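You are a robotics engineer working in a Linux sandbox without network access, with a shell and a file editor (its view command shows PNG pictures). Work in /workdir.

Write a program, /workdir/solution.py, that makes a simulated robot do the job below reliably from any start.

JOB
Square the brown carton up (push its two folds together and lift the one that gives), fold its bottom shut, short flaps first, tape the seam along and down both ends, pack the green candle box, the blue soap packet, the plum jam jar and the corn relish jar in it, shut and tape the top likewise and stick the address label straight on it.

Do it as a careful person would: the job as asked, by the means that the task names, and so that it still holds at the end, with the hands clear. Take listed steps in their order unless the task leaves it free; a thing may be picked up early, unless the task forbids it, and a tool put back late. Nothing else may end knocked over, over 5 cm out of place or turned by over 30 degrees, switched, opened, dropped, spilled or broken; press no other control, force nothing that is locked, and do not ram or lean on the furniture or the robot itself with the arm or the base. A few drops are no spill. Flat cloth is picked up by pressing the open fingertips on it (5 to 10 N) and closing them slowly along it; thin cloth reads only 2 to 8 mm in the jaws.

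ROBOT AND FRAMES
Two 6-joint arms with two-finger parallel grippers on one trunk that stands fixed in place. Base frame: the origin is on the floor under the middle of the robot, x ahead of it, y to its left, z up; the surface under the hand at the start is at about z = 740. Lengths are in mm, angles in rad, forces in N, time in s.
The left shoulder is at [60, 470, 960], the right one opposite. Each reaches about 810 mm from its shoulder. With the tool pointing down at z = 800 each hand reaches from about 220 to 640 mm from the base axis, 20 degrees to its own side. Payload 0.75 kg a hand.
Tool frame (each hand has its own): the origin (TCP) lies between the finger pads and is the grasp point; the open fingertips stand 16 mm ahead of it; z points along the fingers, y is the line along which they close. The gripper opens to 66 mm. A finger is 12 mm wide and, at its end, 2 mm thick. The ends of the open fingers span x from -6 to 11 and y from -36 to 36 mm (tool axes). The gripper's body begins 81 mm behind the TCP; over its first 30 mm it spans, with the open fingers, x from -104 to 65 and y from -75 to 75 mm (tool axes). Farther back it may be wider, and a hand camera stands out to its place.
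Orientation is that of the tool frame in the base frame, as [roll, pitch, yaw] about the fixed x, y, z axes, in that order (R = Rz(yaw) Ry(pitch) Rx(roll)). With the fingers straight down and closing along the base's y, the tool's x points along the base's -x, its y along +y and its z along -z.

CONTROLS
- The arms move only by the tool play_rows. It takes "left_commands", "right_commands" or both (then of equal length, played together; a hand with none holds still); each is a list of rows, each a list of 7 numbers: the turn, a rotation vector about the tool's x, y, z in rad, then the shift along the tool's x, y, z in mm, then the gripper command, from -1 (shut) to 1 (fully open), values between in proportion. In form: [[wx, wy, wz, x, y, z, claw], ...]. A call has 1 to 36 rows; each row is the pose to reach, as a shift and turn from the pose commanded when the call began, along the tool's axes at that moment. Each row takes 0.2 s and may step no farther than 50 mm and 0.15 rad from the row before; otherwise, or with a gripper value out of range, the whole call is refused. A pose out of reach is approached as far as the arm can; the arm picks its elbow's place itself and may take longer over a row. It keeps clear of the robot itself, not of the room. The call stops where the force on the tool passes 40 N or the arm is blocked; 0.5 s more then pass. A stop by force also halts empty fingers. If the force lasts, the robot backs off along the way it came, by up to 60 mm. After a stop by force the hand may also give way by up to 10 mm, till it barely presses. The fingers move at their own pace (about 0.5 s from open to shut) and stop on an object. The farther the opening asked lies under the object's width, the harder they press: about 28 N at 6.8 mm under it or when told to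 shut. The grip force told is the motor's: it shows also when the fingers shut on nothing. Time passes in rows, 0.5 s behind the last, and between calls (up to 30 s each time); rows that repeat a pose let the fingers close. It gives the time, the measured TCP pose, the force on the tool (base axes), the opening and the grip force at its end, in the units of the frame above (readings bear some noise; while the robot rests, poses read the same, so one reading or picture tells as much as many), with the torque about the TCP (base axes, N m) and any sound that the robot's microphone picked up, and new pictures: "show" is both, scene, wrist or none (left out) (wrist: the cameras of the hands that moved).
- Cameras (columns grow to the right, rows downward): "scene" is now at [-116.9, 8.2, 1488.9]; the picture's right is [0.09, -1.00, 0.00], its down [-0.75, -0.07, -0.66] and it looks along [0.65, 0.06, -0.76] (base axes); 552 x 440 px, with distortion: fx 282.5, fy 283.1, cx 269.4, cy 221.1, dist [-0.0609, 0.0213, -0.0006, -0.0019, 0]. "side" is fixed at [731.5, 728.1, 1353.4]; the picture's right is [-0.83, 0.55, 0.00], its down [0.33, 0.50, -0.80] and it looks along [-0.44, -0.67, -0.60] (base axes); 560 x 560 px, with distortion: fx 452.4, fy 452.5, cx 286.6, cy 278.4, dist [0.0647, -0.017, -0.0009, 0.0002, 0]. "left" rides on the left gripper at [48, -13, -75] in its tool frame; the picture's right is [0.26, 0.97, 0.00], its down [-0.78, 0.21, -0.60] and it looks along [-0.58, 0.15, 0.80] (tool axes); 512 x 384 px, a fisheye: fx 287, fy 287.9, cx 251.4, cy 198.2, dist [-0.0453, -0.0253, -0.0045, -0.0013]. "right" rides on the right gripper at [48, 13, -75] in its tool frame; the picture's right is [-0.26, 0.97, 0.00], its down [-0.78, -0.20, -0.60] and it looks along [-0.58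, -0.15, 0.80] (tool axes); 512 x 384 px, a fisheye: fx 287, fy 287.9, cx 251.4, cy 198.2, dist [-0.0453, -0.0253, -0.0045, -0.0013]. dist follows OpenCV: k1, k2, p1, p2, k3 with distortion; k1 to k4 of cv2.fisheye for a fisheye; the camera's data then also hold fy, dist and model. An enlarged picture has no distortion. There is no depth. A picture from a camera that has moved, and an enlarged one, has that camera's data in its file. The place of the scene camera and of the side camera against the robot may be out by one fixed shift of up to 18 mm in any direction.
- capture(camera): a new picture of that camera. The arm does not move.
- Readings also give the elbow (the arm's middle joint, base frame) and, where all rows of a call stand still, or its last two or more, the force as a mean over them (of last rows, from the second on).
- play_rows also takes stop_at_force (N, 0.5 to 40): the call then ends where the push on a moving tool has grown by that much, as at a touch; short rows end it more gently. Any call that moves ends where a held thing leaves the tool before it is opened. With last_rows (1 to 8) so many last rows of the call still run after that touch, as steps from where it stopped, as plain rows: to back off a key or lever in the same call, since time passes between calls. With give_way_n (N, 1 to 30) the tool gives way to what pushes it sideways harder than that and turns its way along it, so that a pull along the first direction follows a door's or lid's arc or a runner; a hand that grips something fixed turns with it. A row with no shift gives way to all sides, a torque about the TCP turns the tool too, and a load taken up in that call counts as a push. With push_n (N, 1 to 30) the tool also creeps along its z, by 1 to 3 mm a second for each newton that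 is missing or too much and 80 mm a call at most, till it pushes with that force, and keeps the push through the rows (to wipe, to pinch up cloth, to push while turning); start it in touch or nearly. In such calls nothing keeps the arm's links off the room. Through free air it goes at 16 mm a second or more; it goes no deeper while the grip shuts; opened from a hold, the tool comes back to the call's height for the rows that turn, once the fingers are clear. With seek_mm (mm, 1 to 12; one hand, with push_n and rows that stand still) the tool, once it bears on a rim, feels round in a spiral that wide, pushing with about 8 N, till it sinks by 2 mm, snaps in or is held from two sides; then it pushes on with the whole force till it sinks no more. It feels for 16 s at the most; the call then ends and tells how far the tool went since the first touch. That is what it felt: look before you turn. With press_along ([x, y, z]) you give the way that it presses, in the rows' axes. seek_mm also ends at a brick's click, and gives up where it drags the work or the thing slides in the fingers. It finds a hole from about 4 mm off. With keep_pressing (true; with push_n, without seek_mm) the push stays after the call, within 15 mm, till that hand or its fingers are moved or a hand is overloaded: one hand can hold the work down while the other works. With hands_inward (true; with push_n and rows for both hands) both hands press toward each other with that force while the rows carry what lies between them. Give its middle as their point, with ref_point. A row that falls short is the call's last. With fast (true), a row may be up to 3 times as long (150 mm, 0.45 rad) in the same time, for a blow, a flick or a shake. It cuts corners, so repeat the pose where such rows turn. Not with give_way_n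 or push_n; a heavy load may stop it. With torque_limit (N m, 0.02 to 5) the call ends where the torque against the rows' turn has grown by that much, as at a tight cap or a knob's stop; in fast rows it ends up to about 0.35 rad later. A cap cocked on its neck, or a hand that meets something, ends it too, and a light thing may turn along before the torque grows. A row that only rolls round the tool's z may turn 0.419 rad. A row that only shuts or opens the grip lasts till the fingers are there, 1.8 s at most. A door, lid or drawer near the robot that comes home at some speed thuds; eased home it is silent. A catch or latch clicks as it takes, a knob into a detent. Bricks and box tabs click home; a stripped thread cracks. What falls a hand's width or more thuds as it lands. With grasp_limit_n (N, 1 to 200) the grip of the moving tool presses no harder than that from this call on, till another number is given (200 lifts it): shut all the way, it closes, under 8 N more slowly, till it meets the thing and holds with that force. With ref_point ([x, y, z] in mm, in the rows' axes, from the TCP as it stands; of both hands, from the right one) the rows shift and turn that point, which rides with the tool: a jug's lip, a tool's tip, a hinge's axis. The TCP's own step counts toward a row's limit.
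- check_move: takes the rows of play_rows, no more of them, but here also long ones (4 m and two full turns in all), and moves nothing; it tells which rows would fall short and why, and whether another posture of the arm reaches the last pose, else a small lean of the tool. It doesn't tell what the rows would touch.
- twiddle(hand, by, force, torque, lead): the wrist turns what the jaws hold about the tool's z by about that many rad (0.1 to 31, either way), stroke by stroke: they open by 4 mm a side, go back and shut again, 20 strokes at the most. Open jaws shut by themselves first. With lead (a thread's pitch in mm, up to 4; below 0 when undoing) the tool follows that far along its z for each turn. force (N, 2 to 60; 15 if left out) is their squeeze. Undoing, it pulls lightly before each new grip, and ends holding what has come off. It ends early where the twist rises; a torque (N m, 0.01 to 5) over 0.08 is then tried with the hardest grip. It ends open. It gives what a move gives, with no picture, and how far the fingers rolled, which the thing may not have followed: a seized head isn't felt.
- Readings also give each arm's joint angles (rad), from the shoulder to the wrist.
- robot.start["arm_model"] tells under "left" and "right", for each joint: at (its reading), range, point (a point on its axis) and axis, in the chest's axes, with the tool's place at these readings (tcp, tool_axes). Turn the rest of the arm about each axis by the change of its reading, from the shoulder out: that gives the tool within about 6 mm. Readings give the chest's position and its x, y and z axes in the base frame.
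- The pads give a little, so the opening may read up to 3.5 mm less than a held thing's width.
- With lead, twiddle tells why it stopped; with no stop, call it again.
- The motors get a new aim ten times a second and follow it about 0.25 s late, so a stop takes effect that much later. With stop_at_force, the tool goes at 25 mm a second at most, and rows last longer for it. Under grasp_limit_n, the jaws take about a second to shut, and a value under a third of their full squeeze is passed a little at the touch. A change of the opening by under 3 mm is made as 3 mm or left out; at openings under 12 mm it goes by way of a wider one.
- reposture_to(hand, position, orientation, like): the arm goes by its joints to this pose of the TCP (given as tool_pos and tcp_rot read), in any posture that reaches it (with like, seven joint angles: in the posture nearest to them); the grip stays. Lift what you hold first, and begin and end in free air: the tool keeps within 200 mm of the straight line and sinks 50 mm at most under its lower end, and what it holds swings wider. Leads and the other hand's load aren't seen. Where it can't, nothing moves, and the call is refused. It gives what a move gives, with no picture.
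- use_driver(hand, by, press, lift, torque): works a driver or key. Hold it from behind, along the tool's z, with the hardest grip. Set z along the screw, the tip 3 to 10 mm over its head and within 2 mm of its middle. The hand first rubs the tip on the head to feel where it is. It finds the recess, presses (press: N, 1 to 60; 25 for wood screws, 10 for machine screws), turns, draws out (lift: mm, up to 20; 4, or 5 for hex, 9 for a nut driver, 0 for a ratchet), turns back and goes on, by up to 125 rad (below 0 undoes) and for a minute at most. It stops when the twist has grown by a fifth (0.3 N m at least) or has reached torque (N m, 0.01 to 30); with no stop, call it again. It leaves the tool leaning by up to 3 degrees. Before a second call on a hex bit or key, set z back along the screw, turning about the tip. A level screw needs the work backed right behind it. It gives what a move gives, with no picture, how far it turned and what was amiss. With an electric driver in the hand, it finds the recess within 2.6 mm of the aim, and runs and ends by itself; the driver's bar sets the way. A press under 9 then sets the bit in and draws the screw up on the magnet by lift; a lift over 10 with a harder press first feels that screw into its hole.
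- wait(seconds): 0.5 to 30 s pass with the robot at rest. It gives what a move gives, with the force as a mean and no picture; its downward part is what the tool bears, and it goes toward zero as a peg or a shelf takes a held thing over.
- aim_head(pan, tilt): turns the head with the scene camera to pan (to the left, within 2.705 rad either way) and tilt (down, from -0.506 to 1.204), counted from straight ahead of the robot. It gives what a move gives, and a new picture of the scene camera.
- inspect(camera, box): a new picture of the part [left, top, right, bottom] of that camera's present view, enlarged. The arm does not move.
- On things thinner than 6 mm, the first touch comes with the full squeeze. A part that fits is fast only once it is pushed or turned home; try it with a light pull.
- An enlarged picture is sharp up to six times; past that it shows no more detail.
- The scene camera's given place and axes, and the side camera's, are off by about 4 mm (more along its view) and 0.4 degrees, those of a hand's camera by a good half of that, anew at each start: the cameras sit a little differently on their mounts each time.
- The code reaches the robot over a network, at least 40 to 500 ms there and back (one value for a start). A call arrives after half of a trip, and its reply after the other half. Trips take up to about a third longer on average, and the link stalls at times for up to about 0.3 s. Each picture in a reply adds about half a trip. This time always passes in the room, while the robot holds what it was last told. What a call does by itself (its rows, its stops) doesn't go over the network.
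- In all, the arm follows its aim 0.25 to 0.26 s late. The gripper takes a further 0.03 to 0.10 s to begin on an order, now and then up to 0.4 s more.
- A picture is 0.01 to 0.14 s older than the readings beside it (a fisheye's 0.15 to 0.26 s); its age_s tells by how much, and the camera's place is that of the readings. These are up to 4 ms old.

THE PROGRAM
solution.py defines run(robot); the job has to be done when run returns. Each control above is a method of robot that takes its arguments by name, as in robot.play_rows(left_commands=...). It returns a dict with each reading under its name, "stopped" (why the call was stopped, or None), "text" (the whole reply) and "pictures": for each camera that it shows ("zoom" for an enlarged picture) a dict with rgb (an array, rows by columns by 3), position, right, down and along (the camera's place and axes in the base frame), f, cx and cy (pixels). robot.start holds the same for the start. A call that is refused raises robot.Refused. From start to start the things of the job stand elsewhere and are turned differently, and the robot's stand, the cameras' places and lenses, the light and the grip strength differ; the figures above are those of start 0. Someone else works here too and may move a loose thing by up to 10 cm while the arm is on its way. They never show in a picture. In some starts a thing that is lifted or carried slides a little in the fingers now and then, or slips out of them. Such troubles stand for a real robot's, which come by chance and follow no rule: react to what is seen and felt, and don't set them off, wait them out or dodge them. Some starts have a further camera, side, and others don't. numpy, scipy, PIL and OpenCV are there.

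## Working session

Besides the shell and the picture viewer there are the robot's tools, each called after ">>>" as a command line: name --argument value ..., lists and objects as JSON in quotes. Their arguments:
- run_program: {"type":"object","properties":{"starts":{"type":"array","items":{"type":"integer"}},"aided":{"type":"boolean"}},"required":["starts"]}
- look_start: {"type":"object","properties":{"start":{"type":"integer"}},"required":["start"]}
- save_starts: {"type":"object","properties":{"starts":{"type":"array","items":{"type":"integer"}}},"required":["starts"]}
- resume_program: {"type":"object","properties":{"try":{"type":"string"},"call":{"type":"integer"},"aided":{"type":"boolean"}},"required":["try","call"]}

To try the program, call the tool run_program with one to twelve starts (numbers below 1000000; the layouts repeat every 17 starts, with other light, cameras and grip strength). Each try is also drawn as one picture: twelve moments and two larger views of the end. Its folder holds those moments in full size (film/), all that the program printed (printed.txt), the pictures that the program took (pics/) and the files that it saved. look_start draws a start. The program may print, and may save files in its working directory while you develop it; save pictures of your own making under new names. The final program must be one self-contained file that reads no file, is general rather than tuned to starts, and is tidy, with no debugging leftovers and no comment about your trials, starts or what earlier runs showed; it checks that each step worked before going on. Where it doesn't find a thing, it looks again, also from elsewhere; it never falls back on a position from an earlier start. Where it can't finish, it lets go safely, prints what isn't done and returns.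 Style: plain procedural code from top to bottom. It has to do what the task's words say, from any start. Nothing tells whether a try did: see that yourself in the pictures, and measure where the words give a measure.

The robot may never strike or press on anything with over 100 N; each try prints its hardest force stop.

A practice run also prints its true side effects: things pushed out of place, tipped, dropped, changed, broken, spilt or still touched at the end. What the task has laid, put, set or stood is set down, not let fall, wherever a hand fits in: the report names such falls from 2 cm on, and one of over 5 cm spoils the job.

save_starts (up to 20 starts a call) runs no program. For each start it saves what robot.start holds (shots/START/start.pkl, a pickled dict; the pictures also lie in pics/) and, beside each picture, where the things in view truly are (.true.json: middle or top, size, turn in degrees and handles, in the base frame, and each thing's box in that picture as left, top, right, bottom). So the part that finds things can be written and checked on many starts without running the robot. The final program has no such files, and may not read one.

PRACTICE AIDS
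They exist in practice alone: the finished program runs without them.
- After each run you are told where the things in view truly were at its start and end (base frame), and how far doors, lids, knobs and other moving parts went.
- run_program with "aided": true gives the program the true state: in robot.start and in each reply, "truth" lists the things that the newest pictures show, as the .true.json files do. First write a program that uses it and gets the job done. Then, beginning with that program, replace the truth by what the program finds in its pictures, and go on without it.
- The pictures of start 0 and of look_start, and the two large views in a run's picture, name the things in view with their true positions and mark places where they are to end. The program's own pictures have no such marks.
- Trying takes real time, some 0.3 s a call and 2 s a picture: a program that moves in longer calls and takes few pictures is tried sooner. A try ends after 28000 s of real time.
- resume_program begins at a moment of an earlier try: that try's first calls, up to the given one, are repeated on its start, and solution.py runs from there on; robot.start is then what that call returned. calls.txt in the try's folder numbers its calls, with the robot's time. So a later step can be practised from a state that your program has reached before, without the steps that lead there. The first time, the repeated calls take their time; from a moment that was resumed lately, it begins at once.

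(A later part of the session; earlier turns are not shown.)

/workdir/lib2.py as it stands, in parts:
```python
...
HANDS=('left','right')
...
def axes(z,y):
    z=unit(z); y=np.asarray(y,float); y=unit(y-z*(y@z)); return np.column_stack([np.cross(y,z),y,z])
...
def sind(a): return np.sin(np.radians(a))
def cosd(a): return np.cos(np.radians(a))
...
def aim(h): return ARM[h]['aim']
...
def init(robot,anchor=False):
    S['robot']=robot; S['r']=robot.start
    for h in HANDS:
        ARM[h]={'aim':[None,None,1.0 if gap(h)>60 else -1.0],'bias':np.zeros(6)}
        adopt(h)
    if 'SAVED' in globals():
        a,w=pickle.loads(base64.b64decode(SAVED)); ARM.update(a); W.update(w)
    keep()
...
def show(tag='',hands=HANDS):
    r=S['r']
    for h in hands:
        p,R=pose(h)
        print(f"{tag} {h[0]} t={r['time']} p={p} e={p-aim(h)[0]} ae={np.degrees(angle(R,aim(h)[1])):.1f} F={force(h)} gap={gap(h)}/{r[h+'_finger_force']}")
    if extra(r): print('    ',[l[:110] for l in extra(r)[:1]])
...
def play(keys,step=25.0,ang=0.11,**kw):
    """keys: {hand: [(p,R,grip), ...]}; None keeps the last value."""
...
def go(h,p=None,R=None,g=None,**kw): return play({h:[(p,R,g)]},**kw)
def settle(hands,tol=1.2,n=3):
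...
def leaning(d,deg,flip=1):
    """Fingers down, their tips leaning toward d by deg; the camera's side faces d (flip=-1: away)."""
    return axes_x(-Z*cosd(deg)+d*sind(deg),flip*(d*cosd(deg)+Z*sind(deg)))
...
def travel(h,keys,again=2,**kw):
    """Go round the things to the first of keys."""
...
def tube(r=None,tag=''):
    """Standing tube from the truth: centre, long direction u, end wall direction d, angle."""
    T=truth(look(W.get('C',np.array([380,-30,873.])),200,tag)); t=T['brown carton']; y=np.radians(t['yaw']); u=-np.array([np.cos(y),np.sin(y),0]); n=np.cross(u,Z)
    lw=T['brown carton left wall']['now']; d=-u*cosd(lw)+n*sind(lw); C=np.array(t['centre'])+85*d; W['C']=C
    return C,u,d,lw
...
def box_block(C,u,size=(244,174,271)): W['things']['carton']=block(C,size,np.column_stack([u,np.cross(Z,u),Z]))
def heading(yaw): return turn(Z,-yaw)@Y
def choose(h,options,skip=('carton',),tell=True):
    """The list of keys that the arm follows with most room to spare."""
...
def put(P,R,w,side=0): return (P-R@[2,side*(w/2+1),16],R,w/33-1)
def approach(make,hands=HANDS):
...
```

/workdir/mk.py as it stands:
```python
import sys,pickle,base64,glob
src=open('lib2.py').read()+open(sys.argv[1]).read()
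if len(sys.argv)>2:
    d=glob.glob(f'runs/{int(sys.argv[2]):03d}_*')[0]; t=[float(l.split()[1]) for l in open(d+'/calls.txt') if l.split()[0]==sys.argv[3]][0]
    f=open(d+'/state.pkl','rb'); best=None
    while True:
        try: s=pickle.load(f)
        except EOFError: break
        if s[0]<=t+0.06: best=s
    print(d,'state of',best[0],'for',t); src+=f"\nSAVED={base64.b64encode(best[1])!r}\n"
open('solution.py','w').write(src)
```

View /workdir/tmp/m.png

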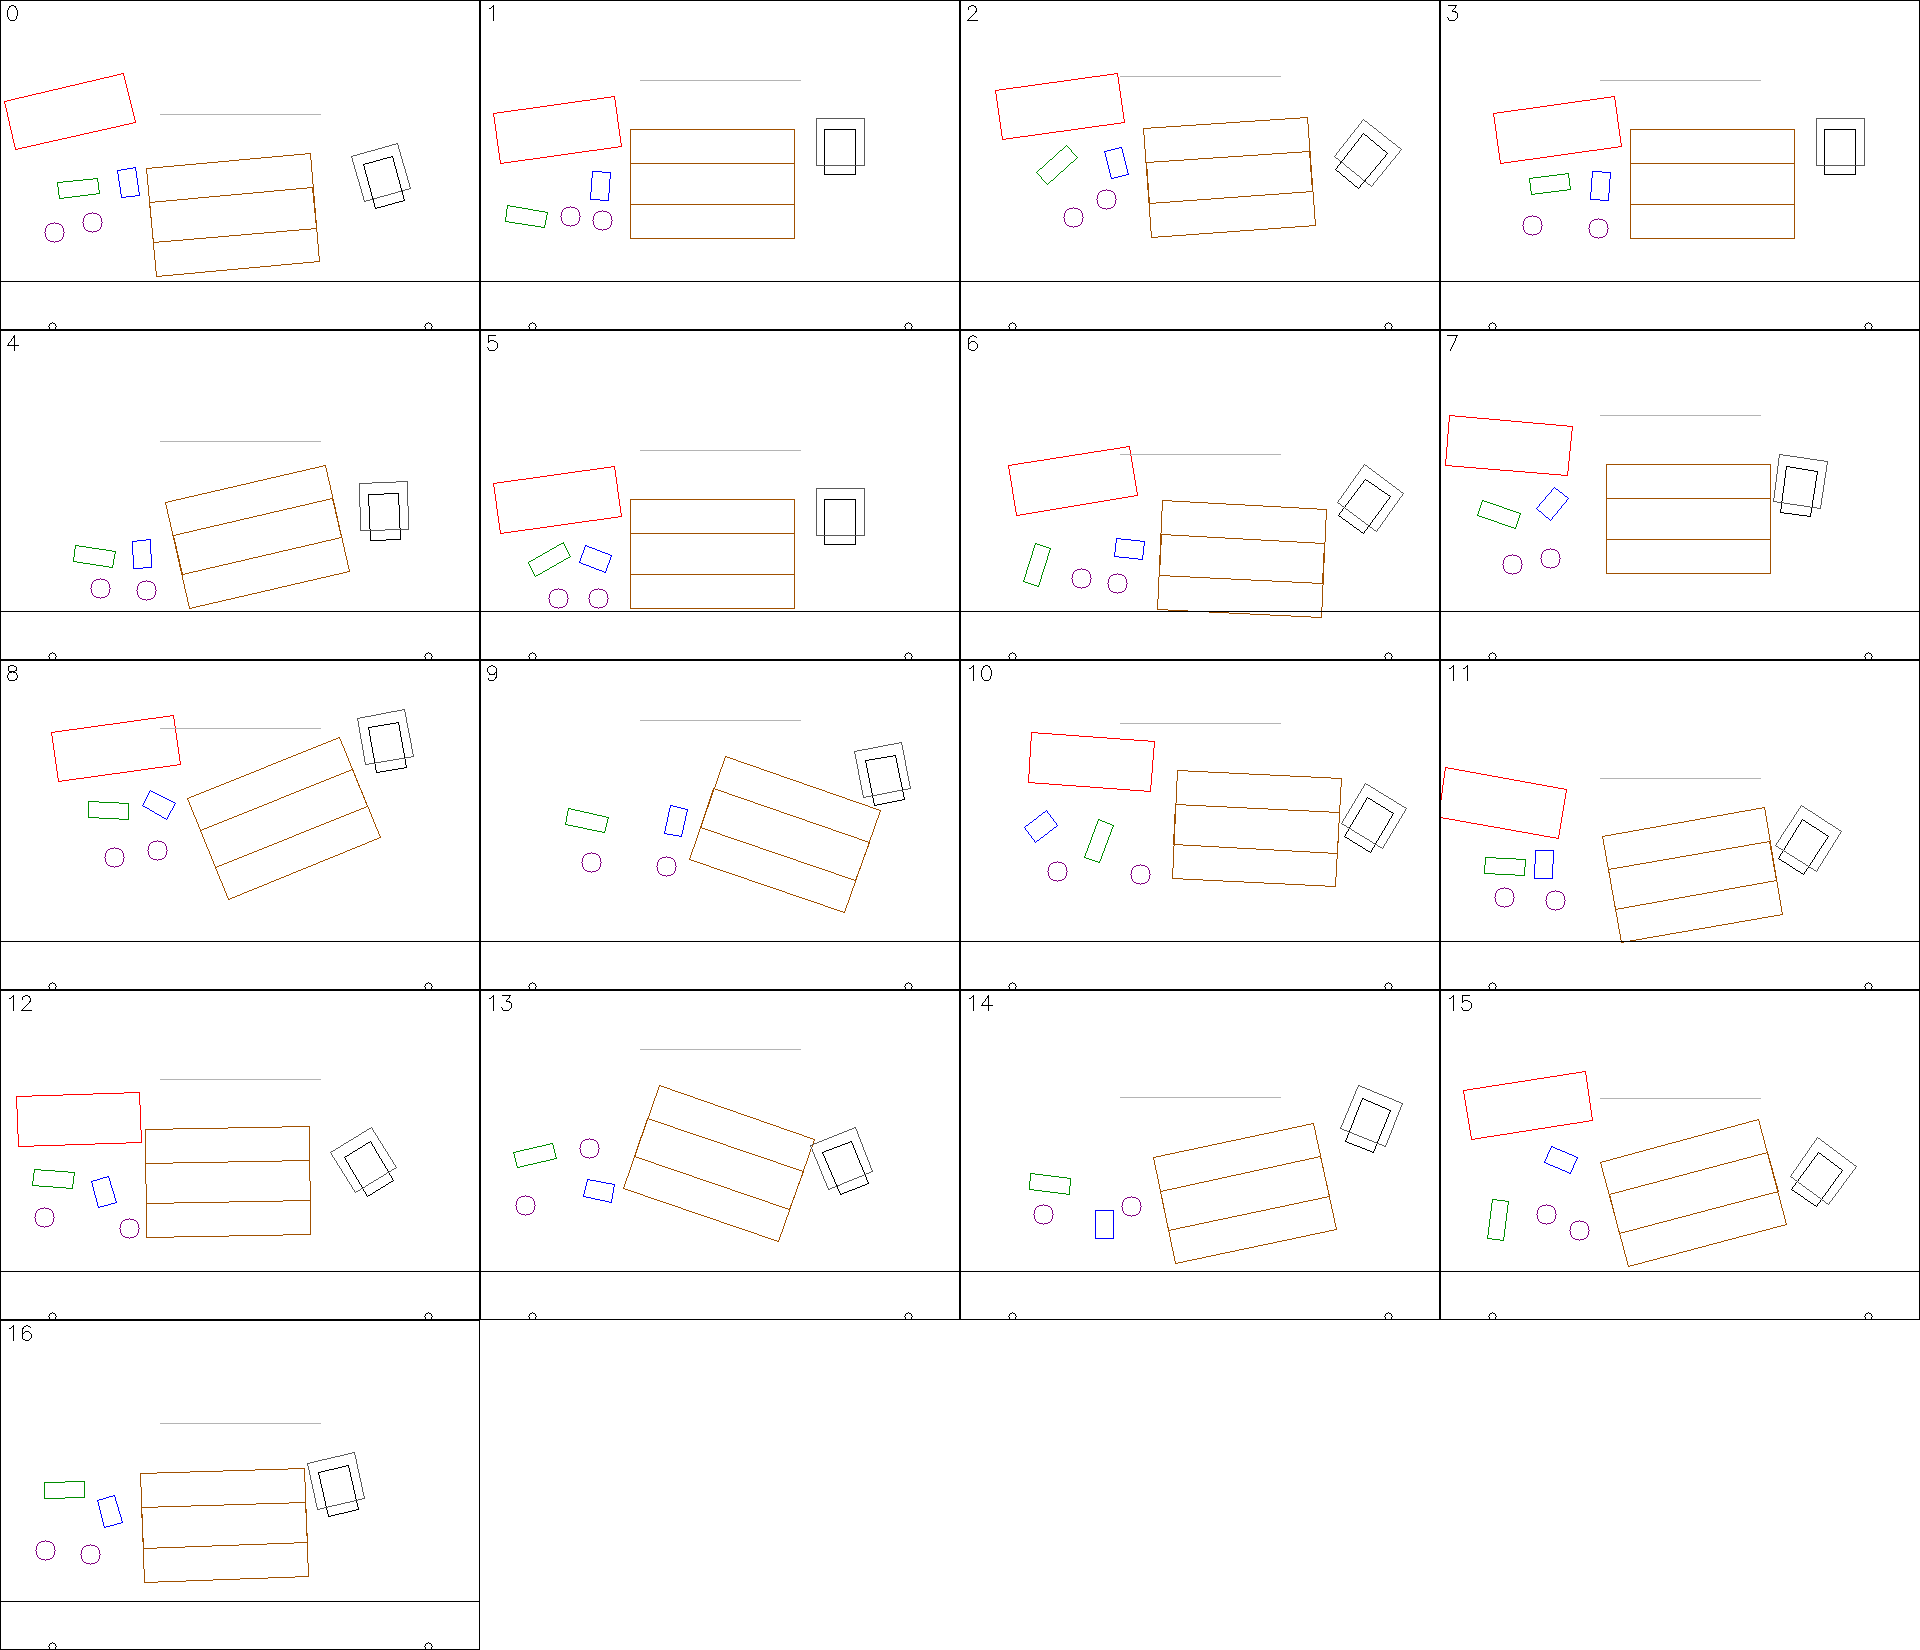

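```bash
cd /workdir && cat e2.py; cat runs/032_start3/printed.txt; echo; cat runs/037_start3/printed.txt | head -30; cat runs/031_start3/printed.txt | head -30
```

```text
def run(robot):
    init(robot)
    T=truth(look(np.array([420,-140,850.]),200)); C=np.array([419,-149,828.]); y0=-2
    W['things']={'carton':block(C,[271,244,174])}; set_things(T)
    A,E=-28,30; ARM['right']['bias']=np.zeros(6)
    def lying(yaw): return turn(Z,-yaw)
    def touch(h,C,yaw,roll,press=4): return C+turn(Z,-yaw)@turn(Y,roll)@[A,SIDE[h]*(122-press),-SIDE[h]*E]
    def hold(C,yaw,roll,press=4,tilt=0):
        B=turn(Z,-yaw)
        RL=B@turn(Y,roll)@leaning(-Y,90-tilt,-1); RR=B@axes_x(Y,-X)
        return {'left':at(touch('left',C,yaw,roll,press),RL,-1),'right':at(touch('right',C,yaw,roll,press),RR,-1)}
    def fold(C,yaw,f,out=0):
        B=turn(Z,-yaw); k={}
        for h in HANDS:
            s=SIDE[h]; P=touch(h,C,yaw,90,4-out)
            Q=C+B@[-s*E,s*(120-42*sind(f)+2*cosd(f)+out),47+42*cosd(f)+2*sind(f)]
            k[h]=vee(P,Q,B@-X,B@(-s*Y-Z))
        return k
    B=lying(y0); F=C+B@[-20,-119,87]
    go('right',*vee(F+B@[0,30,-8],F-Z*45,B@-X,Y),step=8)
    D=np.array([380,-20,873.]); k=hold(C,y0,0,-25,20)
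    play({'left':[(aim('left')[0]+Y*30+Z*10,),(aim('left')[0]+Y*60+Z*150,)]})
    travel('left',[k['left']]+[hold(D+Z*50,0,r)['left'] for r in (0,45,90)]+[fold(D,0,f)['left'] for f in (0,45,90,135)]); settle(['left']); show('beside'); look(C,200)
    go('left',*hold(C,y0,0,4,20)['left'],step=6)
    P=touch('right',C,y0,0); R0=aim('right')[1]; R=B@axes_x(Y*cosd(8)+Z*sind(8),-X); s=-np.sign(R[:,1]@Z)
    play({'right':[finger(P,B@axes_x(Y*cosd(t)-Z*sind(t),-X),60,s) for t in (30,15,0,-8)]+[finger(P,R,w,s) for w in (45,30,15,0)]},step=6); show('clamp'); look(C,200)
    H=np.array([400,-60,945.])
    both([hold(C+Z*40,y0,10,4,10),hold(H-Z*15,0,35,4)],step=12,ang=0.08); show('lifted'); look(H,200)
    both([hold(H,0,r,4) for r in (50,70,90)],step=12); show('rolled'); look(H,200)
    both([hold(D+Z*40-X*20,0,90)],step=12); both([hold(D,0,90)],step=5); show('down'); look(D,200)
    k=hold(D,0,90); both([{h:finger(touch(h,D,0,90),k[h][1],w,-np.sign(k[h][1][:,1]@Z)) for h in HANDS} for w in (15,30,45,60)],step=6); look(D,200)
    last=0
    for f in (45,90,135):
        both([fold(D,0,g) for g in np.linspace(last,f,5)],step=8); show(f'fold {f}'); look(D,200); last=f
    play({h:[(aim(h)[0],None,0.3),(aim(h)[0]+Z*40+SIDE[h]*Y*30,None,0.3),(aim(h)[0]+Z*100+SIDE[h]*Y*90,None,-1)] for h in HANDS},step=10); look(D,200)
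 TRUTH c=[419.0, -149.0, 742.0] yaw=-88.0 tilt=0 z=[740.0, 745.0]  bbf=0 btf=0 bw=80 lbf=0 ltf=0 lw=100 rbf=-0 rtf=-0 rw=100
beside l t=86.8 p=[384.7   9.7 806.7] e=[-0.7 -0.6 -1.5] ae=0.5 F=[ 4.  -2.6 -4.1] gap=0.0/17.9
beside r t=86.8 p=[ 407.  -261.4  908.6] e=[ 1.9  4.6 10. ] ae=1.2 F=[ 1.8 -0.5 14.2] gap=48.8/6.8
 TRUTH c=[418.0, -150.0, 742.0] yaw=-88.0 tilt=0 z=[740.0, 743.0]  bbf=0 btf=0 bw=86 lbf=0 ltf=0 lw=94 rbf=-0 rtf=-0 rw=94
clamp l t=93.5 p=[388.1 -18.1 803.1] e=[ 1.7  0.6 -5.1] ae=0.9 F=[-3.   6.4  1.5] gap=0.0/17.8
clamp r t=93.5 p=[ 399.  -282.   858.2] e=[1.3 1.8 1.4] ae=0.9 F=[-3.9 -3.3  6.6] gap=0.0/19.2
 TRUTH c=[418.0, -176.0, 742.0] yaw=-87.0 tilt=0 z=[740.0, 743.0]  bbf=0 bw=72 fbf=0 lbf=0 ltf=0 lw=108 rbf=-0 rtf=-0 rw=108
lifted l t=97.2 p=[362.9  75.1 918.8] e=[ 0.2  1.1 -6.8] ae=0.9 F=[ 2.7  0.8 -5.2] gap=0.0/18.2
lifted r t=97.2 p=[ 399.  -194.   971.4] e=[-0.3  0.   0.8] ae=0.3 F=[-0.3 -4.6 -3.3] gap=0.0/18.4
 TRUTH c=[315.0, -94.0, 861.0] yaw=-90.0 tilt=53 z=[808.0, 913.0]  bbf=0 bw=75 fbf=0 lbf=-0 ltf=-0 lw=105 rbf=-0 rtf=-0 rw=105
rolled l t=100.3 p=[376.8  75.  969.3] e=[ 1.8  1.  -3.7] ae=0.4 F=[-1.7  4.4 -4. ] gap=0.0/18.7
rolled r t=100.3 p=[ 436.1 -195.2  972.3] e=[ 1.1 -1.2 -0.7] ae=0.4 F=[-3.7 -4.4  0.1] gap=0.0/18.8
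 TRUTH c=[314.0, -90.0, 910.0] yaw=-87.0 tilt=77 z=[857.0, 964.0]  bbf=0 bw=74 fbf=0 lbf=-0 ltf=-0 lw=106 rbf=-0 rtf=-0 rw=106
down l t=104.8 p=[355.9 113.4 903.1] e=[ 0.9 -0.6  2.1] ae=0.3 F=[-4.4  5.9  4.6] gap=0.0/18.6
down r t=104.8 p=[ 417.8 -156.9  903.2] e=[ 2.8 -2.9  2.2] ae=0.6 F=[-2.  -6.9  5. ] gap=0.0/18.9
 TRUTH c=[281.0, -53.0, 876.0] yaw=-87.0 tilt=90 z=[826.0, 927.0]  bbf=0 bw=76 fbf=0 lbf=-0 ltf=-0 lw=104 rbf=-0 rtf=-0 rw=104
 TRUTH c=[280.0, -57.0, 917.0] yaw=-86.0 tilt=85 z=[864.0, 970.0]  bbf=0 btf=1 bw=73 lbf=-0 ltf=0 lw=107 rbf=-0 rtf=-0 rw=107
fold 45 l t=110.1 p=[352.2  98.9 930.9] e=[ 0.2 -0.1 -2.6] ae=0.5 F=[-1.1  3.5 -3.2] gap=56.6/0.1
fold 45 r t=110.1 p=[ 413.3 -139.3  934.3] e=[ 1.3 -0.3  0.8] ae=0.7 F=[ 0.2 -2.7 -2.2] gap=57.3/0.6
 TRUTH c=[307.0, -75.0, 861.0] yaw=-104.0 tilt=52 z=[805.0, 918.0]  bbf=0 btf=1 bw=50 lbf=-0 ltf=0 lw=130 rbf=-0 rtf=-0 rw=130
fold 90 l t=112.8 p=[355.1  86.4 930. ] e=[3.1 1.  4.3] ae=1.1 F=[-4.1  8.2  3.7] gap=45.2/0.0
fold 90 r t=112.8 p=[ 413.4 -128.4  923.4] e=[ 1.4 -3.  -2.3] ae=1.0 F=[-1.8 -5.5 -0.9] gap=45.6/0.1
 TRUTH c=[224.0, -40.0, 876.0] yaw=-114.0 tilt=90 z=[826.0, 927.0]  bbf=8 btf=1 bw=78 fbf=0 lbf=0 ltf=-0 lw=102 rbf=-0 rw=102
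fold 135 l t=115.6 p=[398.1 111.7 951.1] e=[46.1 33.1 39.5] ae=8.5 F=[ 1.5 29.8 23.8] gap=31.2/0.0
fold 135 r t=115.6 p=[ 432.2 -136.7  927.3] e=[ 20.2 -18.1  15.7] ae=1.9 F=[  4.6 -18.9  10.8] gap=30.8/0.0
 TRUTH c=[250.0, -62.0, 875.0] yaw=-129.0 tilt=90 z=[825.0, 926.0]  bbf=10 btf=0 bw=45 fbf=0 lbf=-5 ltf=-0 lw=135 rbf=-0 rw=135
!! 116.7 ['stopped in row 1 (left hand): the force on the tool passed its limit at 40 N (the readings are from after the stop); the commanded pose is now the measured one']
 TRUTH c=[248.0, -57.0, 876.0] yaw=-128.0 tilt=90 z=[826.0, 927.0]  bbf=7 btf=1 bw=47 fbf=0 lbf=-3 ltf=-0 lw=133 rbf=-0 rw=133

down TRUTH c=[262.0, 38.0, 876.0] yaw=-136.0 tilt=90 z=[826.0, 927.0]  bbf=0 bw=78 fbf=0 lbf=-0 ltf=-0 lw=102 rbf=-0 rtf=-0 rw=102
over TRUTH c=[262.0, 26.0, 878.0] yaw=-137.0 tilt=90 z=[824.0, 932.0]  bbf=0 bw=63 fbf=0 lbf=-0 ltf=-0 lw=117 rbf=-0 rtf=-0 rw=117
free TRUTH c=[275.0, 52.0, 876.0] yaw=-130.0 tilt=90 z=[826.0, 927.0]  bbf=0 bw=99 fbf=0 lbf=-0 ltf=-0 lw=81 rbf=-0 rtf=-0 rw=81
[330.4 -12.4 876. ] [ 0.6  0.8 -0. ]
left 1 0.17 [0.42, 0.45, 1.53, 0.91, 1.55, 1.34] {}
left -1 0.58 [0.43, 0.45, 1.52, 0.91, 1.55, -1.79] {}
right 1 0.29 [0.93, -0.32, 2.53, 1.09, -0.05, 1.82] {}
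right -1 0.32 [0.93, -0.32, 2.51, 1.35, -0.05, -1.58] {}
6 l t=130.5 p=[335.2 107.8 935.6] e=[ 0.4 -0.6  0.1] ae=0.4 F=[ 1.8 -0.3  0.9] gap=65.9/0.0
6 r t=130.5 p=[ 328.9 -136.7  935.5] e=[ 2.8 -3.4  0. ] ae=1.0 F=[-0.6 -1.1  4.7] gap=65.9/0.0
 TRUTH c=[242.0, 37.0, 876.0] yaw=-77.0 tilt=90 z=[826.0, 927.0]  bbf=-0 bw=134 fbf=0 lbf=2 ltf=-0 lw=46 rbf=2 rtf=-0 rw=46
10 l t=134.6 p=[355.3  74.7 954.1] e=[ 0.4  0.4 -0.2] ae=0.4 F=[-4.1  5.1 -1.3] gap=65.9/0.2
10 r t=134.6 p=[ 308.1 -101.5  953.8] e=[ 2.1 -2.3 -0.5] ae=0.9 F=[-0.6 -3.8  1.4] gap=65.9/0.1
 TRUTH c=[251.0, 12.0, 879.0] yaw=-51.0 tilt=93 z=[822.0, 936.0]  bbf=-0 bw=153 fbf=-0 lbf=2 ltf=-0 lw=27 rbf=2 rtf=-0 rw=27
14 l t=136.2 p=[360.8  82.6 939.1] e=[ 1.1  0.4 -2.1] ae=0.6 F=[ 1.1 -1.4  2.1] gap=33.9/0.1
14 r t=136.2 p=[ 301.8 -109.5  939. ] e=[ 0.6 -2.4 -2.2] ae=0.9 F=[0.1 0.1 2. ] gap=33.9/0.2
 TRUTH c=[246.0, 4.0, 883.0] yaw=-55.0 tilt=95 z=[826.0, 940.0]  bbf=-0 bw=146 fbf=-0 lbf=2 ltf=-0 lw=34 rbf=2 rtf=-0 rw=34
16 l t=139.5 p=[410.5 142.8 955.2] e=[0.3 0.8 1.5] ae=0.3 F=[-5.7  2.1 -0.8] gap=39.8/0.0
16 r t=139.5 p=[ 251.2 -168.9  953. ] e=[ 0.5 -2.  -0.7] ae=0.6 F=[ 2.6  3.3 -0.5] gap=39.8/0.2
 TRUTH c=[234.0, -12.0, 876.0] yaw=-65.0 tilt=90 z=[826.0, 927.0]  bbf=-0 bw=133 fbf=-0 lbf=1 ltf=-0 lw=47 rbf=1 rtf=-0 rw=47
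 TRUTH c=[419.0, -149.0, 742.0] yaw=-88.0 tilt=0 z=[740.0, 745.0]  bbf=0 btf=0 bw=80 lbf=0 ltf=0 lw=100 rbf=-0 rtf=-0 rw=100
!! 66.7 ['stopped in row 2 (right hand): the held thing left the tool; the commanded pose is now the measured one']
beside l t=87.0 p=[355.4  12.4 825. ] e=[-0.8  0.2 -2.4] ae=0.6 F=[ 1.4 -0.6  0.7] gap=65.9/0.1
beside r t=87.0 p=[ 410.3 -251.6  913.5] e=[ 0.   1.  -0.2] ae=0.2 F=[-0.3 -0.3  3.8] gap=42.5/3.0
 TRUTH c=[419.0, -149.0, 742.0] yaw=-88.0 tilt=0 z=[740.0, 743.0]  bbf=0 btf=0 bw=83 lbf=0 ltf=0 lw=97 rbf=-0 rtf=-0 rw=97
!! 89.2 ['stopped in row 4 (right hand): the held thing left the tool; the commanded pose is now the measured one']
clamp l t=89.2 p=[360.   -5.9 823. ] e=[0. 0. 0.] ae=0.0 F=[ 1.1  0.3 -1.5] gap=65.9/0.1
clamp r t=89.2 p=[ 413.4 -261.1  914.6] e=[0. 0. 0.] ae=0.0 F=[-0.7 -0.5  2.7] gap=41.7/1.3
     ['stopped in row 4 (right hand): the held thing left the tool; the commanded pose is now the measured one']
 TRUTH c=[421.0, -150.0, 742.0] yaw=-87.0 tilt=0 z=[740.0, 744.0]  bbf=0 btf=0 bw=86 lbf=2 ltf=0 lw=94 rbf=-0 rtf=-0 rw=94
lifted l t=93.3 p=[350.4  69.5 943.2] e=[ 0.8 -1.5 -9.7] ae=0.9 F=[ 4.  -1.3 -3.7] gap=65.9/0.0
lifted r t=93.3 p=[ 437.5 -179.8 1005.2] e=[ 3.8 -5.4  3.7] ae=1.7 F=[-5.5 -3.2 -0.2] gap=41.3/0.9
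 TRUTH c=[361.0, -84.0, 818.0] yaw=-83.0 tilt=32 z=[785.0, 852.0]  bbf=0 bw=82 fbf=0 lbf=1 ltf=0 lw=98 rbf=-0 rtf=-0 rw=98
rolled l t=96.3 p=[394.6  71.  976.1] e=[ 0.6  0.  -6.2] ae=0.5 F=[-6.9  7.8  0.5] gap=65.9/0.1
rolled r t=96.3 p=[ 491.2 -180.5  968.4] e=[10.  -7.  22.1] ae=3.9 F=[-2.4 -5.9 11.5] gap=42.1/2.1
 TRUTH c=[367.0, -81.0, 838.0] yaw=-84.0 tilt=47 z=[795.0, 881.0]  bbf=0 btf=0 bw=82 lbf=12 ltf=-0 lw=98 rbf=-0 rtf=-0 rw=98
down l t=100.1 p=[374.8 111.3 923.6] e=[ 0.8  0.3 -6.7] ae=1.0 F=[-4.5  2.   1.3] gap=65.9/0.2
down r t=100.1 p=[ 468.2 -135.7  906.5] e=[ 7.  -2.2 12.2] ae=2.3 F=[ 1.6 -0.4  8. ] gap=41.3/1.4
 TRUTH c=[363.0, -114.0, 830.0] yaw=-91.0 tilt=45 z=[791.0, 868.0]  bbf=-2 btf=-0 bw=45 ftf=9 lbf=5 lw=135 rbf=-0 rtf=-5 rw=135
fold 45 l t=103.0 p=[376.8 101.7 922.1] e=[ 2.8  2.4 -7.7] ae=0.6 F=[-3.5  9.7 -3.8] gap=61.6/0.0
fold 45 r t=103.0 p=[ 472.3 -140.9  904. ] e=[11.1 -7.4  9.7] ae=2.6 F=[ 5.4 -5.1 10.9] gap=41.3/1.0
 TRUTH c=[363.0, -117.0, 832.0] yaw=-91.0 tilt=46 z=[790.0, 874.0]  bbf=-5 bw=45 ftf=11 lbf=9 ltf=1 lw=135 rbf=-0 rtf=-7 rw=135
fold 90 l t=105.7 p=[378.5  91.9 917.8] e=[ 4.5  4.9 -4. ] ae=0.2 F=[-8.2 17.   2.5] gap=47.6/0.1
fold 90 r t=105.7 p=[ 476.1 -147.9  902. ] e=[ 14.9 -14.4   7.7] ae=3.2 F=[ 8.4 -8.5  9.6] gap=41.7/1.3
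 TRUTH c=[363.0, -119.0, 836.0] yaw=-93.0 tilt=49 z=[789.0, 883.0]  bbf=-17 bw=45 ftf=14 lbf=25 ltf=1 lw=135 rbf=-0 rtf=-12 rw=135
fold 125 l t=108.3 p=[379.6  87.  916.1] e=[5.6 4.6 3.9] ae=0.7 F=[-11.1  21.8   7.2] gap=33.5/0.0
fold 125 r t=108.3 p=[ 480.9 -158.6  896.8] e=[ 19.7 -25.1   2.5] ae=3.8 F=[  8.2 -14.4   7.8] gap=42.1/2.3
 TRUTH c=[368.0, -128.0, 813.0] yaw=-99.0 tilt=46 z=[759.0, 866.0]  bbf=-27 btf=-1 bw=45 ftf=32 lbf=36 lw=135 rbf=-0 rtf=-39 rw=135
 TRUTH c=[386.0, -142.0, 821.0] yaw=-96.0 tilt=43 z=[780.0, 861.0]  bbf=-12 btf=-1 bw=57 ftf=15 lbf=23 lw=123 rbf=-0 rtf=-16 rw=123
```

```bash
cd /workdir
cat > e8.py <<'E'
def pinch(F,u,up,w,lean,sg):
    n=np.cross(Z,u); return put(F+Z*(112+up),axes(-Z*cosd(lean)-u*sind(lean),sg*n),w)
def push(F,u,lw,inward,high,lean,sg,w=52,l=85):
    d=-u*cosd(lw)+np.cross(u,Z)*sind(lw); o=np.cross(d,Z); P=F-122*u+l*d+o*(2-inward)+Z*(49+high)
    return put(P,leaning(-o,lean,sg),w)
def frame():
    C,u,d,lw=tube(); box_block(C,u); W['O']=C+Z*51; W['O'][2]=927; W['B']=np.column_stack([u,np.cross(Z,u),Z])
def pt(a,b,c): return W['O']+W['B']@[a,b,c]
def slant(end,lean,roll,sg):
    u,n,_=W['B'].T
    return axes(-(Z*cosd(roll)+n*sind(roll))*cosd(lean)-end*u*sind(lean),sg*(n*cosd(roll)-Z*sind(roll)))
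def longf(side,a,r,f): return pt(a,side*(86-r*sind(f)+2*cosd(f)),r*cosd(f)+2*sind(f))
def stage_a():
    play({h:[(aim(h)[0]-aim(h)[1][:,2]*30,)] for h in HANDS},step=10)
    U=heading(45); D=np.array([365,-10,876.]); G=D+87*np.cross(Z,U)
    def make(h,C,u,lw):
        F=C-87*(-u*cosd(lw)+np.cross(u,Z)*sind(lw))
        if h=='left': return [[pinch(F+40*u,u,60,66,l,sg),pinch(F+40*u,u,0,66,l,sg),pinch(F+40*u,u,0,0,l,sg),pinch(F+40*u,u,0,0,l,sg),pinch(G+40*U,U,-2,0,l,sg)] for l in (10,0,20) for sg in (1,-1)]
        return [[push(G,U,lw-8,-25,42,l,sg),push(G,U,lw,0,42,l,sg)]+[push(G,U,90,r*sind(f),r*cosd(f),l,sg,w) for f,r,w in ((0,42,52),(15,42,52),(30,42,52),(45,42,52),(60,40,52),(75,38,52),(90,35,40),(108,32,20))] for l in (50,55,45) for sg in (-1,)]
    K=approach(make)
    play({'left':K['left'][1:]},step=12); show('pinched',['left'])
    play({'right':K['right'][1:]},step=6); show('near'); tube()
    play({'left':[(aim('left')[0],None,1),(aim('left')[0]+Z*60,None,1)]})
def stage_b():
    frame()
    def keys(lean,sg):
        K=[put(pt(147,-58,48),slant(1,lean,30,sg),66,sg)]
        K+=[put(pt(122-r*sind(f),b,-2+r*cosd(f)),slant(1,lean,30,sg),66,sg) for f,r,b in ((0,50,-58),(20,50,-58),(45,46,-60),(75,36,-66),(104,30,-72))]
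        K+=[put(pt(93,-76,-9),slant(1,lean,ro,sg),w,sg) for w,ro in ((58,31),(50,33),(42,35),(34,38),(26,41))]
        K+=[put(pt(95,b,c),slant(1,lean,ro,sg),w,sg) for b,c,w,ro in ((-75,-2,19,45),(-71,6,12,49),(-66,14,5,52),(-66,15,0,52),(-66,15,0,52))]
        return K
    k=choose('left',[keys(l,1) for l in (45,40,50)]); travel('left',k); settle(['left'])
    for a,b in ((1,6),(6,11),(11,16)):
        play({'left':k[a:b]},step=6); show(f'{b}'); tube()
def stage_c():
    go('right',aim('right')[0]-aim('right')[1][:,2]*70,step=12); frame()
    def keys(lean,roll,sg):
        R=slant(-1,lean,roll,sg)
        return [put(longf(1,-40,58,0)+W['B'][:,1]*35,R,0)]+[put(longf(1,-40,58,f),R,0) for f in (0,15,30,45,60,75,90)]+[put(longf(1,-40,58,90)-Z*10,R,0)]
    k=choose('right',[keys(l,ro,sg) for l in (35,45) for ro in (15,0) for sg in (-1,1)]); travel('right',k); settle(['right'])
    for a,b in ((1,5),(5,9)):
        play({'right':k[a:b]},step=7); show(f'{b}'); tube()
    go('left',aim('left')[0],None,-0.4); go('left',aim('left')[0]+W['B'][:,0]*50+Z*10,step=10); tube()
def run(robot):
    init(robot); stage_a(); stage_b(); stage_c()
E
python3 mk.py e8.py 038 47 && python3 dry.py 3 | tail -30
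```

```text
runs/038_start3 state of 108.3 for 108.4
near l t=30.0 p=[ 332.3   80.4 1002.1] e=[ 0. -0. -0.] ae=0.0 F=[0.  0.3 0.1] gap=0.0/0.0
near r t=30.0 p=[289.  -83.2 925.9] e=[0. 0. 0.] ae=0.0 F=[-0.7  0.5 -1. ] gap=20.0/0.1
     ['']
 TRUTH c=[279.0, 56.0, 876.0] yaw=-127.0 tilt=90 z=[826.0, 927.0]  bbf=0 btf=0 bw=105 fbf=0 lbf=-0 ltf=-0 lw=75 rbf=-0 rtf=-0 rw=75
 TRUTH c=[279.0, 56.0, 876.0] yaw=-127.0 tilt=90 z=[826.0, 927.0]  bbf=0 btf=0 bw=105 fbf=0 lbf=-0 ltf=-0 lw=75 rbf=-0 rtf=-0 rw=75
left option 0 margin 0.47 clear 144 q4 0.84
6 l t=44.0 p=[471.5  14.9 943.3] e=[-0.  0. -0.] ae=0.0 F=[0.  0.3 0.1] gap=66.0/0.0
6 r t=44.0 p=[289.  -83.2 925.9] e=[0. 0. 0.] ae=0.0 F=[-0.7  0.5 -1. ] gap=20.0/0.1
     ['']
 TRUTH c=[279.0, 56.0, 876.0] yaw=-127.0 tilt=90 z=[826.0, 927.0]  bbf=0 btf=0 bw=105 fbf=0 lbf=-0 ltf=-0 lw=75 rbf=-0 rtf=-0 rw=75
11 l t=45.7 p=[458.4  24.9 934.9] e=[ 0.  -0.   0.2] ae=0.0 F=[0.  0.3 0.1] gap=26.0/0.0
11 r t=45.7 p=[289.  -83.2 925.9] e=[0. 0. 0.] ae=0.0 F=[-0.7  0.5 -1. ] gap=20.0/0.1
     ['']
 TRUTH c=[279.0, 56.0, 876.0] yaw=-127.0 tilt=90 z=[826.0, 927.0]  bbf=0 btf=0 bw=105 fbf=0 lbf=-0 ltf=-0 lw=75 rbf=-0 rtf=-0 rw=75
16 l t=48.0 p=[442.7  39.3 949.1] e=[ 0.  -0.   0.2] ae=0.0 F=[0.  0.3 0.1] gap=0.0/0.0
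16 r t=48.0 p=[289.  -83.2 925.9] e=[0. 0. 0.] ae=0.0 F=[-0.7  0.5 -1. ] gap=20.0/0.1
     ['']
 TRUTH c=[279.0, 56.0, 876.0] yaw=-127.0 tilt=90 z=[826.0, 927.0]  bbf=0 btf=0 bw=105 fbf=0 lbf=-0 ltf=-0 lw=75 rbf=-0 rtf=-0 rw=75
 TRUTH c=[279.0, 56.0, 876.0] yaw=-127.0 tilt=90 z=[826.0, 927.0]  bbf=0 btf=0 bw=105 fbf=0 lbf=-0 ltf=-0 lw=75 rbf=-0 rtf=-0 rw=75
right option 5 margin 0.72 clear 86 q4 0.49
5 l t=58.6 p=[442.7  39.3 949.1] e=[ 0.  -0.   0.2] ae=0.0 F=[0.  0.3 0.1] gap=0.0/0.0
5 r t=58.6 p=[261.1 -21.3 982. ] e=[-0.  -0.   0.3] ae=0.0 F=[-0.7  0.5 -1. ] gap=0.0/0.1
     ['']
 TRUTH c=[279.0, 56.0, 876.0] yaw=-127.0 tilt=90 z=[826.0, 927.0]  bbf=0 btf=0 bw=105 fbf=0 lbf=-0 ltf=-0 lw=75 rbf=-0 rtf=-0 rw=75
9 l t=61.5 p=[442.7  39.3 949.1] e=[ 0.  -0.   0.2] ae=0.0 F=[0.  0.3 0.1] gap=0.0/0.0
9 r t=61.5 p=[275.8 -32.4 931.3] e=[0. 0. 0.] ae=0.0 F=[-0.7  0.5 -1. ] gap=0.0/0.1
     ['']
 TRUTH c=[279.0, 56.0, 876.0] yaw=-127.0 tilt=90 z=[826.0, 927.0]  bbf=0 btf=0 bw=105 fbf=0 lbf=-0 ltf=-0 lw=75 rbf=-0 rtf=-0 rw=75
 TRUTH c=[279.0, 56.0, 876.0] yaw=-127.0 tilt=90 z=[826.0, 927.0]  bbf=0 btf=0 bw=105 fbf=0 lbf=-0 ltf=-0 lw=75 rbf=-0 rtf=-0 rw=75
DRY done 28 calls 64.3 s
```

>>> resume_program --try "038_start3" --call 47 --aided true

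```text
start 3: the program crashed; ended at 146 s after 13 calls; force stops 0; side effects: none; picture: runs/041_start3/film.png
truly, at the start (base frame, mm): brown carton middle [415.0, 5.0, 742.0], turned -90.0 degrees; green candle box middle [415.0, 325.0, 760.0], turned 98.0 degrees; brown carton inside top [370.0, 5.0, 828.0], turned -90.0 degrees; blue soap packet middle [410.0, 198.0, 755.0], turned -4.0 degrees; plum jam jar middle [311.0, 368.0, 773.0], turned 159.0 degrees; corn relish jar middle [305.0, 205.0, 773.0], turned -90.0 degrees; address label middle [495.0, -400.0, 815.0], turned -90.0 degrees; red tape gun middle [550.0, 306.0, 769.0], turned -82.0 degrees; brown carton front bottom flap middle [321.0, 5.0, 742.0], turned to 0.0 degrees (shut 90.0, open 0.0); brown carton left bottom flap middle [325.0, 40.0, 749.0], turned to 0.0 degrees (shut 90.0, open 0.0); brown carton back bottom flap middle [321.0, -165.0, 752.0], turned to 0.0 degrees (shut 90.0, open 0.0); brown carton left wall middle [415.0, 40.0, 749.0], turned to 2.0 degrees (shut 90.0, open 0.0); brown carton back wall middle [415.0, -165.0, 752.0], turned to 178.0 degrees (shut 90.0, open 0.0); brown carton left top flap middle [505.0, 40.0, 749.0], turned to 0.0 degrees (shut 90.0, open 0.0); brown carton front top flap middle [509.0, 5.0, 742.0], turned to 0.0 degrees (shut 90.0, open 0.0); brown carton back top flap middle [509.0, -165.0, 752.0], turned to 0.0 degrees (shut 90.0, open 0.0)
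truly, at the end (base frame, mm): brown carton middle [325.0, 81.0, 876.0], turned -126.0 degrees; green candle box middle [415.0, 325.0, 760.0], turned 98.0 degrees; brown carton inside top [396.0, 30.0, 921.0], turned -126.0 degrees; blue soap packet middle [468.0, 235.0, 755.0], turned -4.0 degrees; plum jam jar middle [311.0, 368.0, 773.0], turned 159.0 degrees; corn relish jar middle [305.0, 205.0, 773.0], turned -90.0 degrees; address label middle [495.0, -400.0, 815.0], turned -90.0 degrees; brown carton right bottom flap middle [316.0, -78.0, 966.0], turned to 1.5 degrees (shut 90.0, open 0.0); brown carton right wall middle [315.0, -79.0, 876.0], turned to 80.5 degrees (shut 90.0, open 0.0); brown carton front bottom flap middle [325.0, 81.0, 970.0], turned to -0.2 degrees (shut 90.0, open 0.0); brown carton right top flap middle [315.0, -79.0, 787.0], turned to -0.0 degrees (shut 90.0, open 0.0); brown carton left bottom flap middle [458.0, 118.0, 966.0], turned to -0.0 degrees (shut 90.0, open 0.0); brown carton back bottom flap middle [448.0, -42.0, 970.0], turned to 0.0 degrees (shut 90.0, open 0.0); brown carton back wall middle [448.0, -42.0, 876.0], turned to 99.5 degrees (shut 90.0, open 0.0); brown carton back top flap middle [448.0, -42.0, 783.0], turned to 0.1 degrees (shut 90.0, open 0.0); brown carton front top flap middle [326.0, 80.0, 783.0], turned to 1.2 degrees (shut 90.0, open 0.0)
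truly, parts that move: brown carton front bottom flap turns from 90 (shut) to 0 (open) degrees: 0 at the start, -0.4 to 0.2 on the way, -0.2 at the end; brown carton left bottom flap turns from 90 (shut) to 0 (open) degrees: 0 at the start, 0 to 0 on the way, -0 at the end; brown carton back bottom flap turns from 90 (shut) to 0 (open) degrees: 0 at the start, 0 to 0 on the way, 0 at the end; brown carton left wall turns from 90 (shut) to 0 (open) degrees: 2 at the start, 2 to 112.7 on the way, 112.7 at the end; brown carton back wall turns from 90 (shut) to 0 (open) degrees: 178 at the start, 67.3 to 178 on the way, 99.5 at the end; brown carton left top flap turns from 90 (shut) to 0 (open) degrees: 0 at the start, 0 to 0 on the way, -0 at the end; brown carton front top flap turns from 90 (shut) to 0 (open) degrees: 0 at the start, 0 to 1.4 on the way, 1.2 at the end; brown carton back top flap turns from 90 (shut) to 0 (open) degrees: 0 at the start, 0 to 0.1 on the way, 0.1 at the end
 TRUTH c=[279.0, 56.0, 876.0] yaw=-127.0 tilt=90 z=[826.0, 927.0]  bbf=0 bw=105 fbf=0 lbf=-0 ltf=-0 lw=75 rbf=-0 rtf=-0 rw=75
left option 1 margin 0.54 clear 161 q4 1.42
right option 1 margin 0.76 clear 71 q4 0.31
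 TRUTH c=[279.0, 56.0, 876.0] yaw=-127.0 tilt=90 z=[826.0, 927.0]  bbf=0 btf=0 bw=105 fbf=0 lbf=-0 lw=75 rbf=-0 rtf=-0 rw=75
pinched l t=138.4 p=[ 332.8   81.6 1002.5] e=[0.5 1.2 0.4] ae=0.5 F=[-3.8  3.8 -2.9] gap=2.3/23.9
near l t=144.1 p=[ 336.7   83.9 1002. ] e=[ 4.4  3.5 -0.1] ae=0.6 F=[-3.4  6.2 -1.7] gap=2.3/24.5
near r t=144.1 p=[288.9 -84.6 925.1] e=[-0.1 -1.4 -0.8] ae=0.4 F=[0.1 0.7 2.3] gap=20.3/0.0
 TRUTH c=[306.0, 54.0, 876.0] yaw=-137.0 tilt=90 z=[826.0, 927.0]  bbf=0 bw=67 fbf=-0 ftf=1 lbf=-0 lw=113 rbf=2 rtf=-0 rw=113
 TRUTH c=[325.0, 81.0, 876.0] yaw=-126.0 tilt=90 z=[826.0, 927.0]  bbf=0 btf=0 bw=100 fbf=-0 ftf=1 lbf=-0 rbf=2 rtf=-0 rw=80
Traceback (most recent call last):
  File "solution.py", line 369, in run
    init(robot); stage_a(); stage_b(); stage_c()
                            ~~~~~~~^^
  File "solution.py", line 349, in stage_b
    frame()
    ~~~~~^^
  File "solution.py", line 331, in frame
    C,u,d,lw=tube(); box_block(C,u); W['O']=C+Z*51; W['O'][2]=927; W['B']=np.column_stack([u,np.cross(Z,u),Z])
             ~~~~^^
  File "solution.py", line 296, in tube
    lw=T['brown carton left wall']['now']; d=-u*cosd(lw)+n*sind(lw); C=np.array(t['centre'])+85*d; W['C']=C
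       ~^^^^^^^^^^^^^^^^^^^^^^^^^^
KeyError: 'brown carton left wall'
```

```bash
cd /workdir && python3 - <<'E'
s=open('lib2.py').read()
s=s.replace("""    lw=T['brown carton left wall']['now']; d=""","""    lw=[abs(k-T['brown carton '+w+' wall']['now']) for w,k in (('left',0),('right',0),('back',180)) if 'brown carton '+w+' wall' in T][0]; d=""")
open('lib2.py','w').write(s)
s=open('e8.py').read()
s=s.replace("w=52,l=85","w=52,l=50")
open('e8.py','w').write(s)
E
python3 mk.py e8.py 038 47
```

```text
runs/038_start3 state of 108.3 for 108.4
```

>>> resume_program --try "038_start3" --call 47 --aided true

```text
start 3: the program crashed; ended at 135 s after 14 calls; force stops 0; side effects: farm carton is still touched; farm carton right is still touched; farm carton right bottom is still touched; farm carton front bottom is still touched; picture: runs/042_start3/film.png
truly, at the start (base frame, mm): brown carton middle [415.0, 5.0, 742.0], turned -90.0 degrees; green candle box middle [415.0, 325.0, 760.0], turned 98.0 degrees; brown carton inside top [370.0, 5.0, 828.0], turned -90.0 degrees; blue soap packet middle [410.0, 198.0, 755.0], turned -4.0 degrees; plum jam jar middle [311.0, 368.0, 773.0], turned 159.0 degrees; corn relish jar middle [305.0, 205.0, 773.0], turned -90.0 degrees; address label middle [495.0, -400.0, 815.0], turned -90.0 degrees; red tape gun middle [550.0, 306.0, 769.0], turned -82.0 degrees; brown carton front bottom flap middle [321.0, 5.0, 742.0], turned to 0.0 degrees (shut 90.0, open 0.0); brown carton left bottom flap middle [325.0, 40.0, 749.0], turned to 0.0 degrees (shut 90.0, open 0.0); brown carton back bottom flap middle [321.0, -165.0, 752.0], turned to 0.0 degrees (shut 90.0, open 0.0); brown carton left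 wall middle [415.0, 40.0, 749.0], turned to 2.0 degrees (shut 90.0, open 0.0); brown carton back wall middle [415.0, -165.0, 752.0], turned to 178.0 degrees (shut 90.0, open 0.0); brown carton left top flap middle [505.0, 40.0, 749.0], turned to 0.0 degrees (shut 90.0, open 0.0); brown carton front top flap middle [509.0, 5.0, 742.0], turned to 0.0 degrees (shut 90.0, open 0.0); brown carton back top flap middle [509.0, -165.0, 752.0], turned to 0.0 degrees (shut 90.0, open 0.0)
truly, at the end (base frame, mm): brown carton middle [234.0, 11.0, 905.0], turned -128.0 degrees; green candle box middle [415.0, 325.0, 760.0], turned 98.0 degrees; brown carton inside top [284.0, -56.0, 955.0], turned -128.0 degrees; blue soap packet middle [468.0, 235.0, 755.0], turned -4.0 degrees; plum jam jar middle [311.0, 368.0, 773.0], turned 159.0 degrees; corn relish jar middle [305.0, 205.0, 773.0], turned -90.0 degrees; address label middle [495.0, -400.0, 815.0], turned -90.0 degrees; brown carton right bottom flap middle [213.0, -145.0, 943.0], turned to 44.6 degrees (shut 90.0, open 0.0); brown carton front bottom flap middle [200.0, -8.0, 990.0], turned to -5.2 degrees (shut 90.0, open 0.0); brown carton left bottom flap middle [327.0, 9.0, 1037.0], turned to 1.5 degrees (shut 90.0, open 0.0); brown carton back bottom flap middle [316.0, -151.0, 997.0], turned to -8.8 degrees (shut 90.0, open 0.0); brown carton right wall middle [218.0, -145.0, 860.0], turned to 78.4 degrees (shut 90.0, open 0.0); brown carton back wall middle [342.0, -125.0, 911.0], turned to 101.6 degrees (shut 90.0, open 0.0); brown carton left wall middle [358.0, 30.0, 955.0], turned to 78.4 degrees (shut 90.0, open 0.0); brown carton right top flap middle [251.0, -122.0, 780.0], turned to 6.3 degrees (shut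 90.0, open 0.0); brown carton front top flap middle [264.0, 33.0, 819.0], turned to -2.1 degrees (shut 90.0, open 0.0)
truly, parts that move: brown carton front bottom flap turns from 90 (shut) to 0 (open) degrees: 0 at the start, -5.2 to 0.2 on the way, -5.2 at the end; brown carton left bottom flap turns from 90 (shut) to 0 (open) degrees: 0 at the start, -4.4 to 4 on the way, 1.5 at the end; brown carton back bottom flap turns from 90 (shut) to 0 (open) degrees: 0 at the start, -11.4 to 0 on the way, -8.8 at the end; brown carton left wall turns from 90 (shut) to 0 (open) degrees: 2 at the start, 2 to 79.3 on the way, 78.4 at the end; brown carton back wall turns from 90 (shut) to 0 (open) degrees: 178 at the start, 100.7 to 178 on the way, 101.6 at the end; brown carton left top flap turns from 90 (shut) to 0 (open) degrees: 0 at the start, 0 to 0 on the way, -0 at the end; brown carton front top flap turns from 90 (shut) to 0 (open) degrees: 0 at the start, -2.1 to 1.4 on the way, -2.1 at the end; brown carton back top flap turns from 90 (shut) to 0 (open) degrees: 0 at the start, 0 to 0.1 on the way, 0.1 at the end
 TRUTH c=[279.0, 56.0, 876.0] yaw=-127.0 tilt=90 z=[826.0, 927.0]  bbf=0 bw=105 fbf=0 lbf=-0 ltf=-0 lw=75 rbf=-0 rtf=-0 rw=75
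left option 1 margin 0.54 clear 161 q4 1.42
right option 2 margin 0.65 clear 78 q4 0.37
 TRUTH c=[237.0, 26.0, 892.0] yaw=-126.0 tilt=85 z=[814.0, 969.0]  bbf=-3 bw=101 fbf=0 lbf=-4 ltf=-0 lw=79 rbf=25 rtf=10 rw=79
MOVED
 TRUTH c=[237.0, 26.0, 892.0] yaw=-126.0 tilt=85 z=[814.0, 969.0]  bbf=-3 bw=101 fbf=0 lbf=-4 ltf=-0 lw=79 rbf=25 rtf=10 rw=79
left option 1 margin 0.50 clear 157 q4 1.45
right option 2 margin 0.65 clear 78 q4 0.37
 TRUTH c=[230.0, 19.0, 902.0] yaw=-124.0 tilt=82 z=[812.0, 992.0]  bbf=-11 bw=105 fbf=-1 ftf=-1 lbf=4 lw=75 rbf=42 rtf=7 rw=75
MOVED
 TRUTH c=[230.0, 19.0, 902.0] yaw=-124.0 tilt=82 z=[812.0, 992.0]  bbf=-11 bw=105 fbf=-1 ftf=-1 lbf=4 lw=75 rbf=42 rtf=7 rw=75
left option 1 margin 0.48 clear 164 q4 1.47
right option 2 margin 0.65 clear 78 q4 0.37
 TRUTH c=[234.0, 11.0, 905.0] yaw=-128.0 tilt=84 z=[812.0, 998.0]  bbf=-9 bw=102 fbf=-5 ftf=-2 lbf=2 lw=78 rbf=45 rtf=6 rw=78
MOVED
Traceback (most recent call last):
  File "solution.py", line 369, in run
    init(robot); stage_a(); stage_b(); stage_c()
                 ~~~~~~~^^
  File "solution.py", line 344, in stage_a
    K=approach(make)
  File "solution.py", line 324, in approach
    raise Trouble('moved')
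<run_path>.Trouble: moved
```

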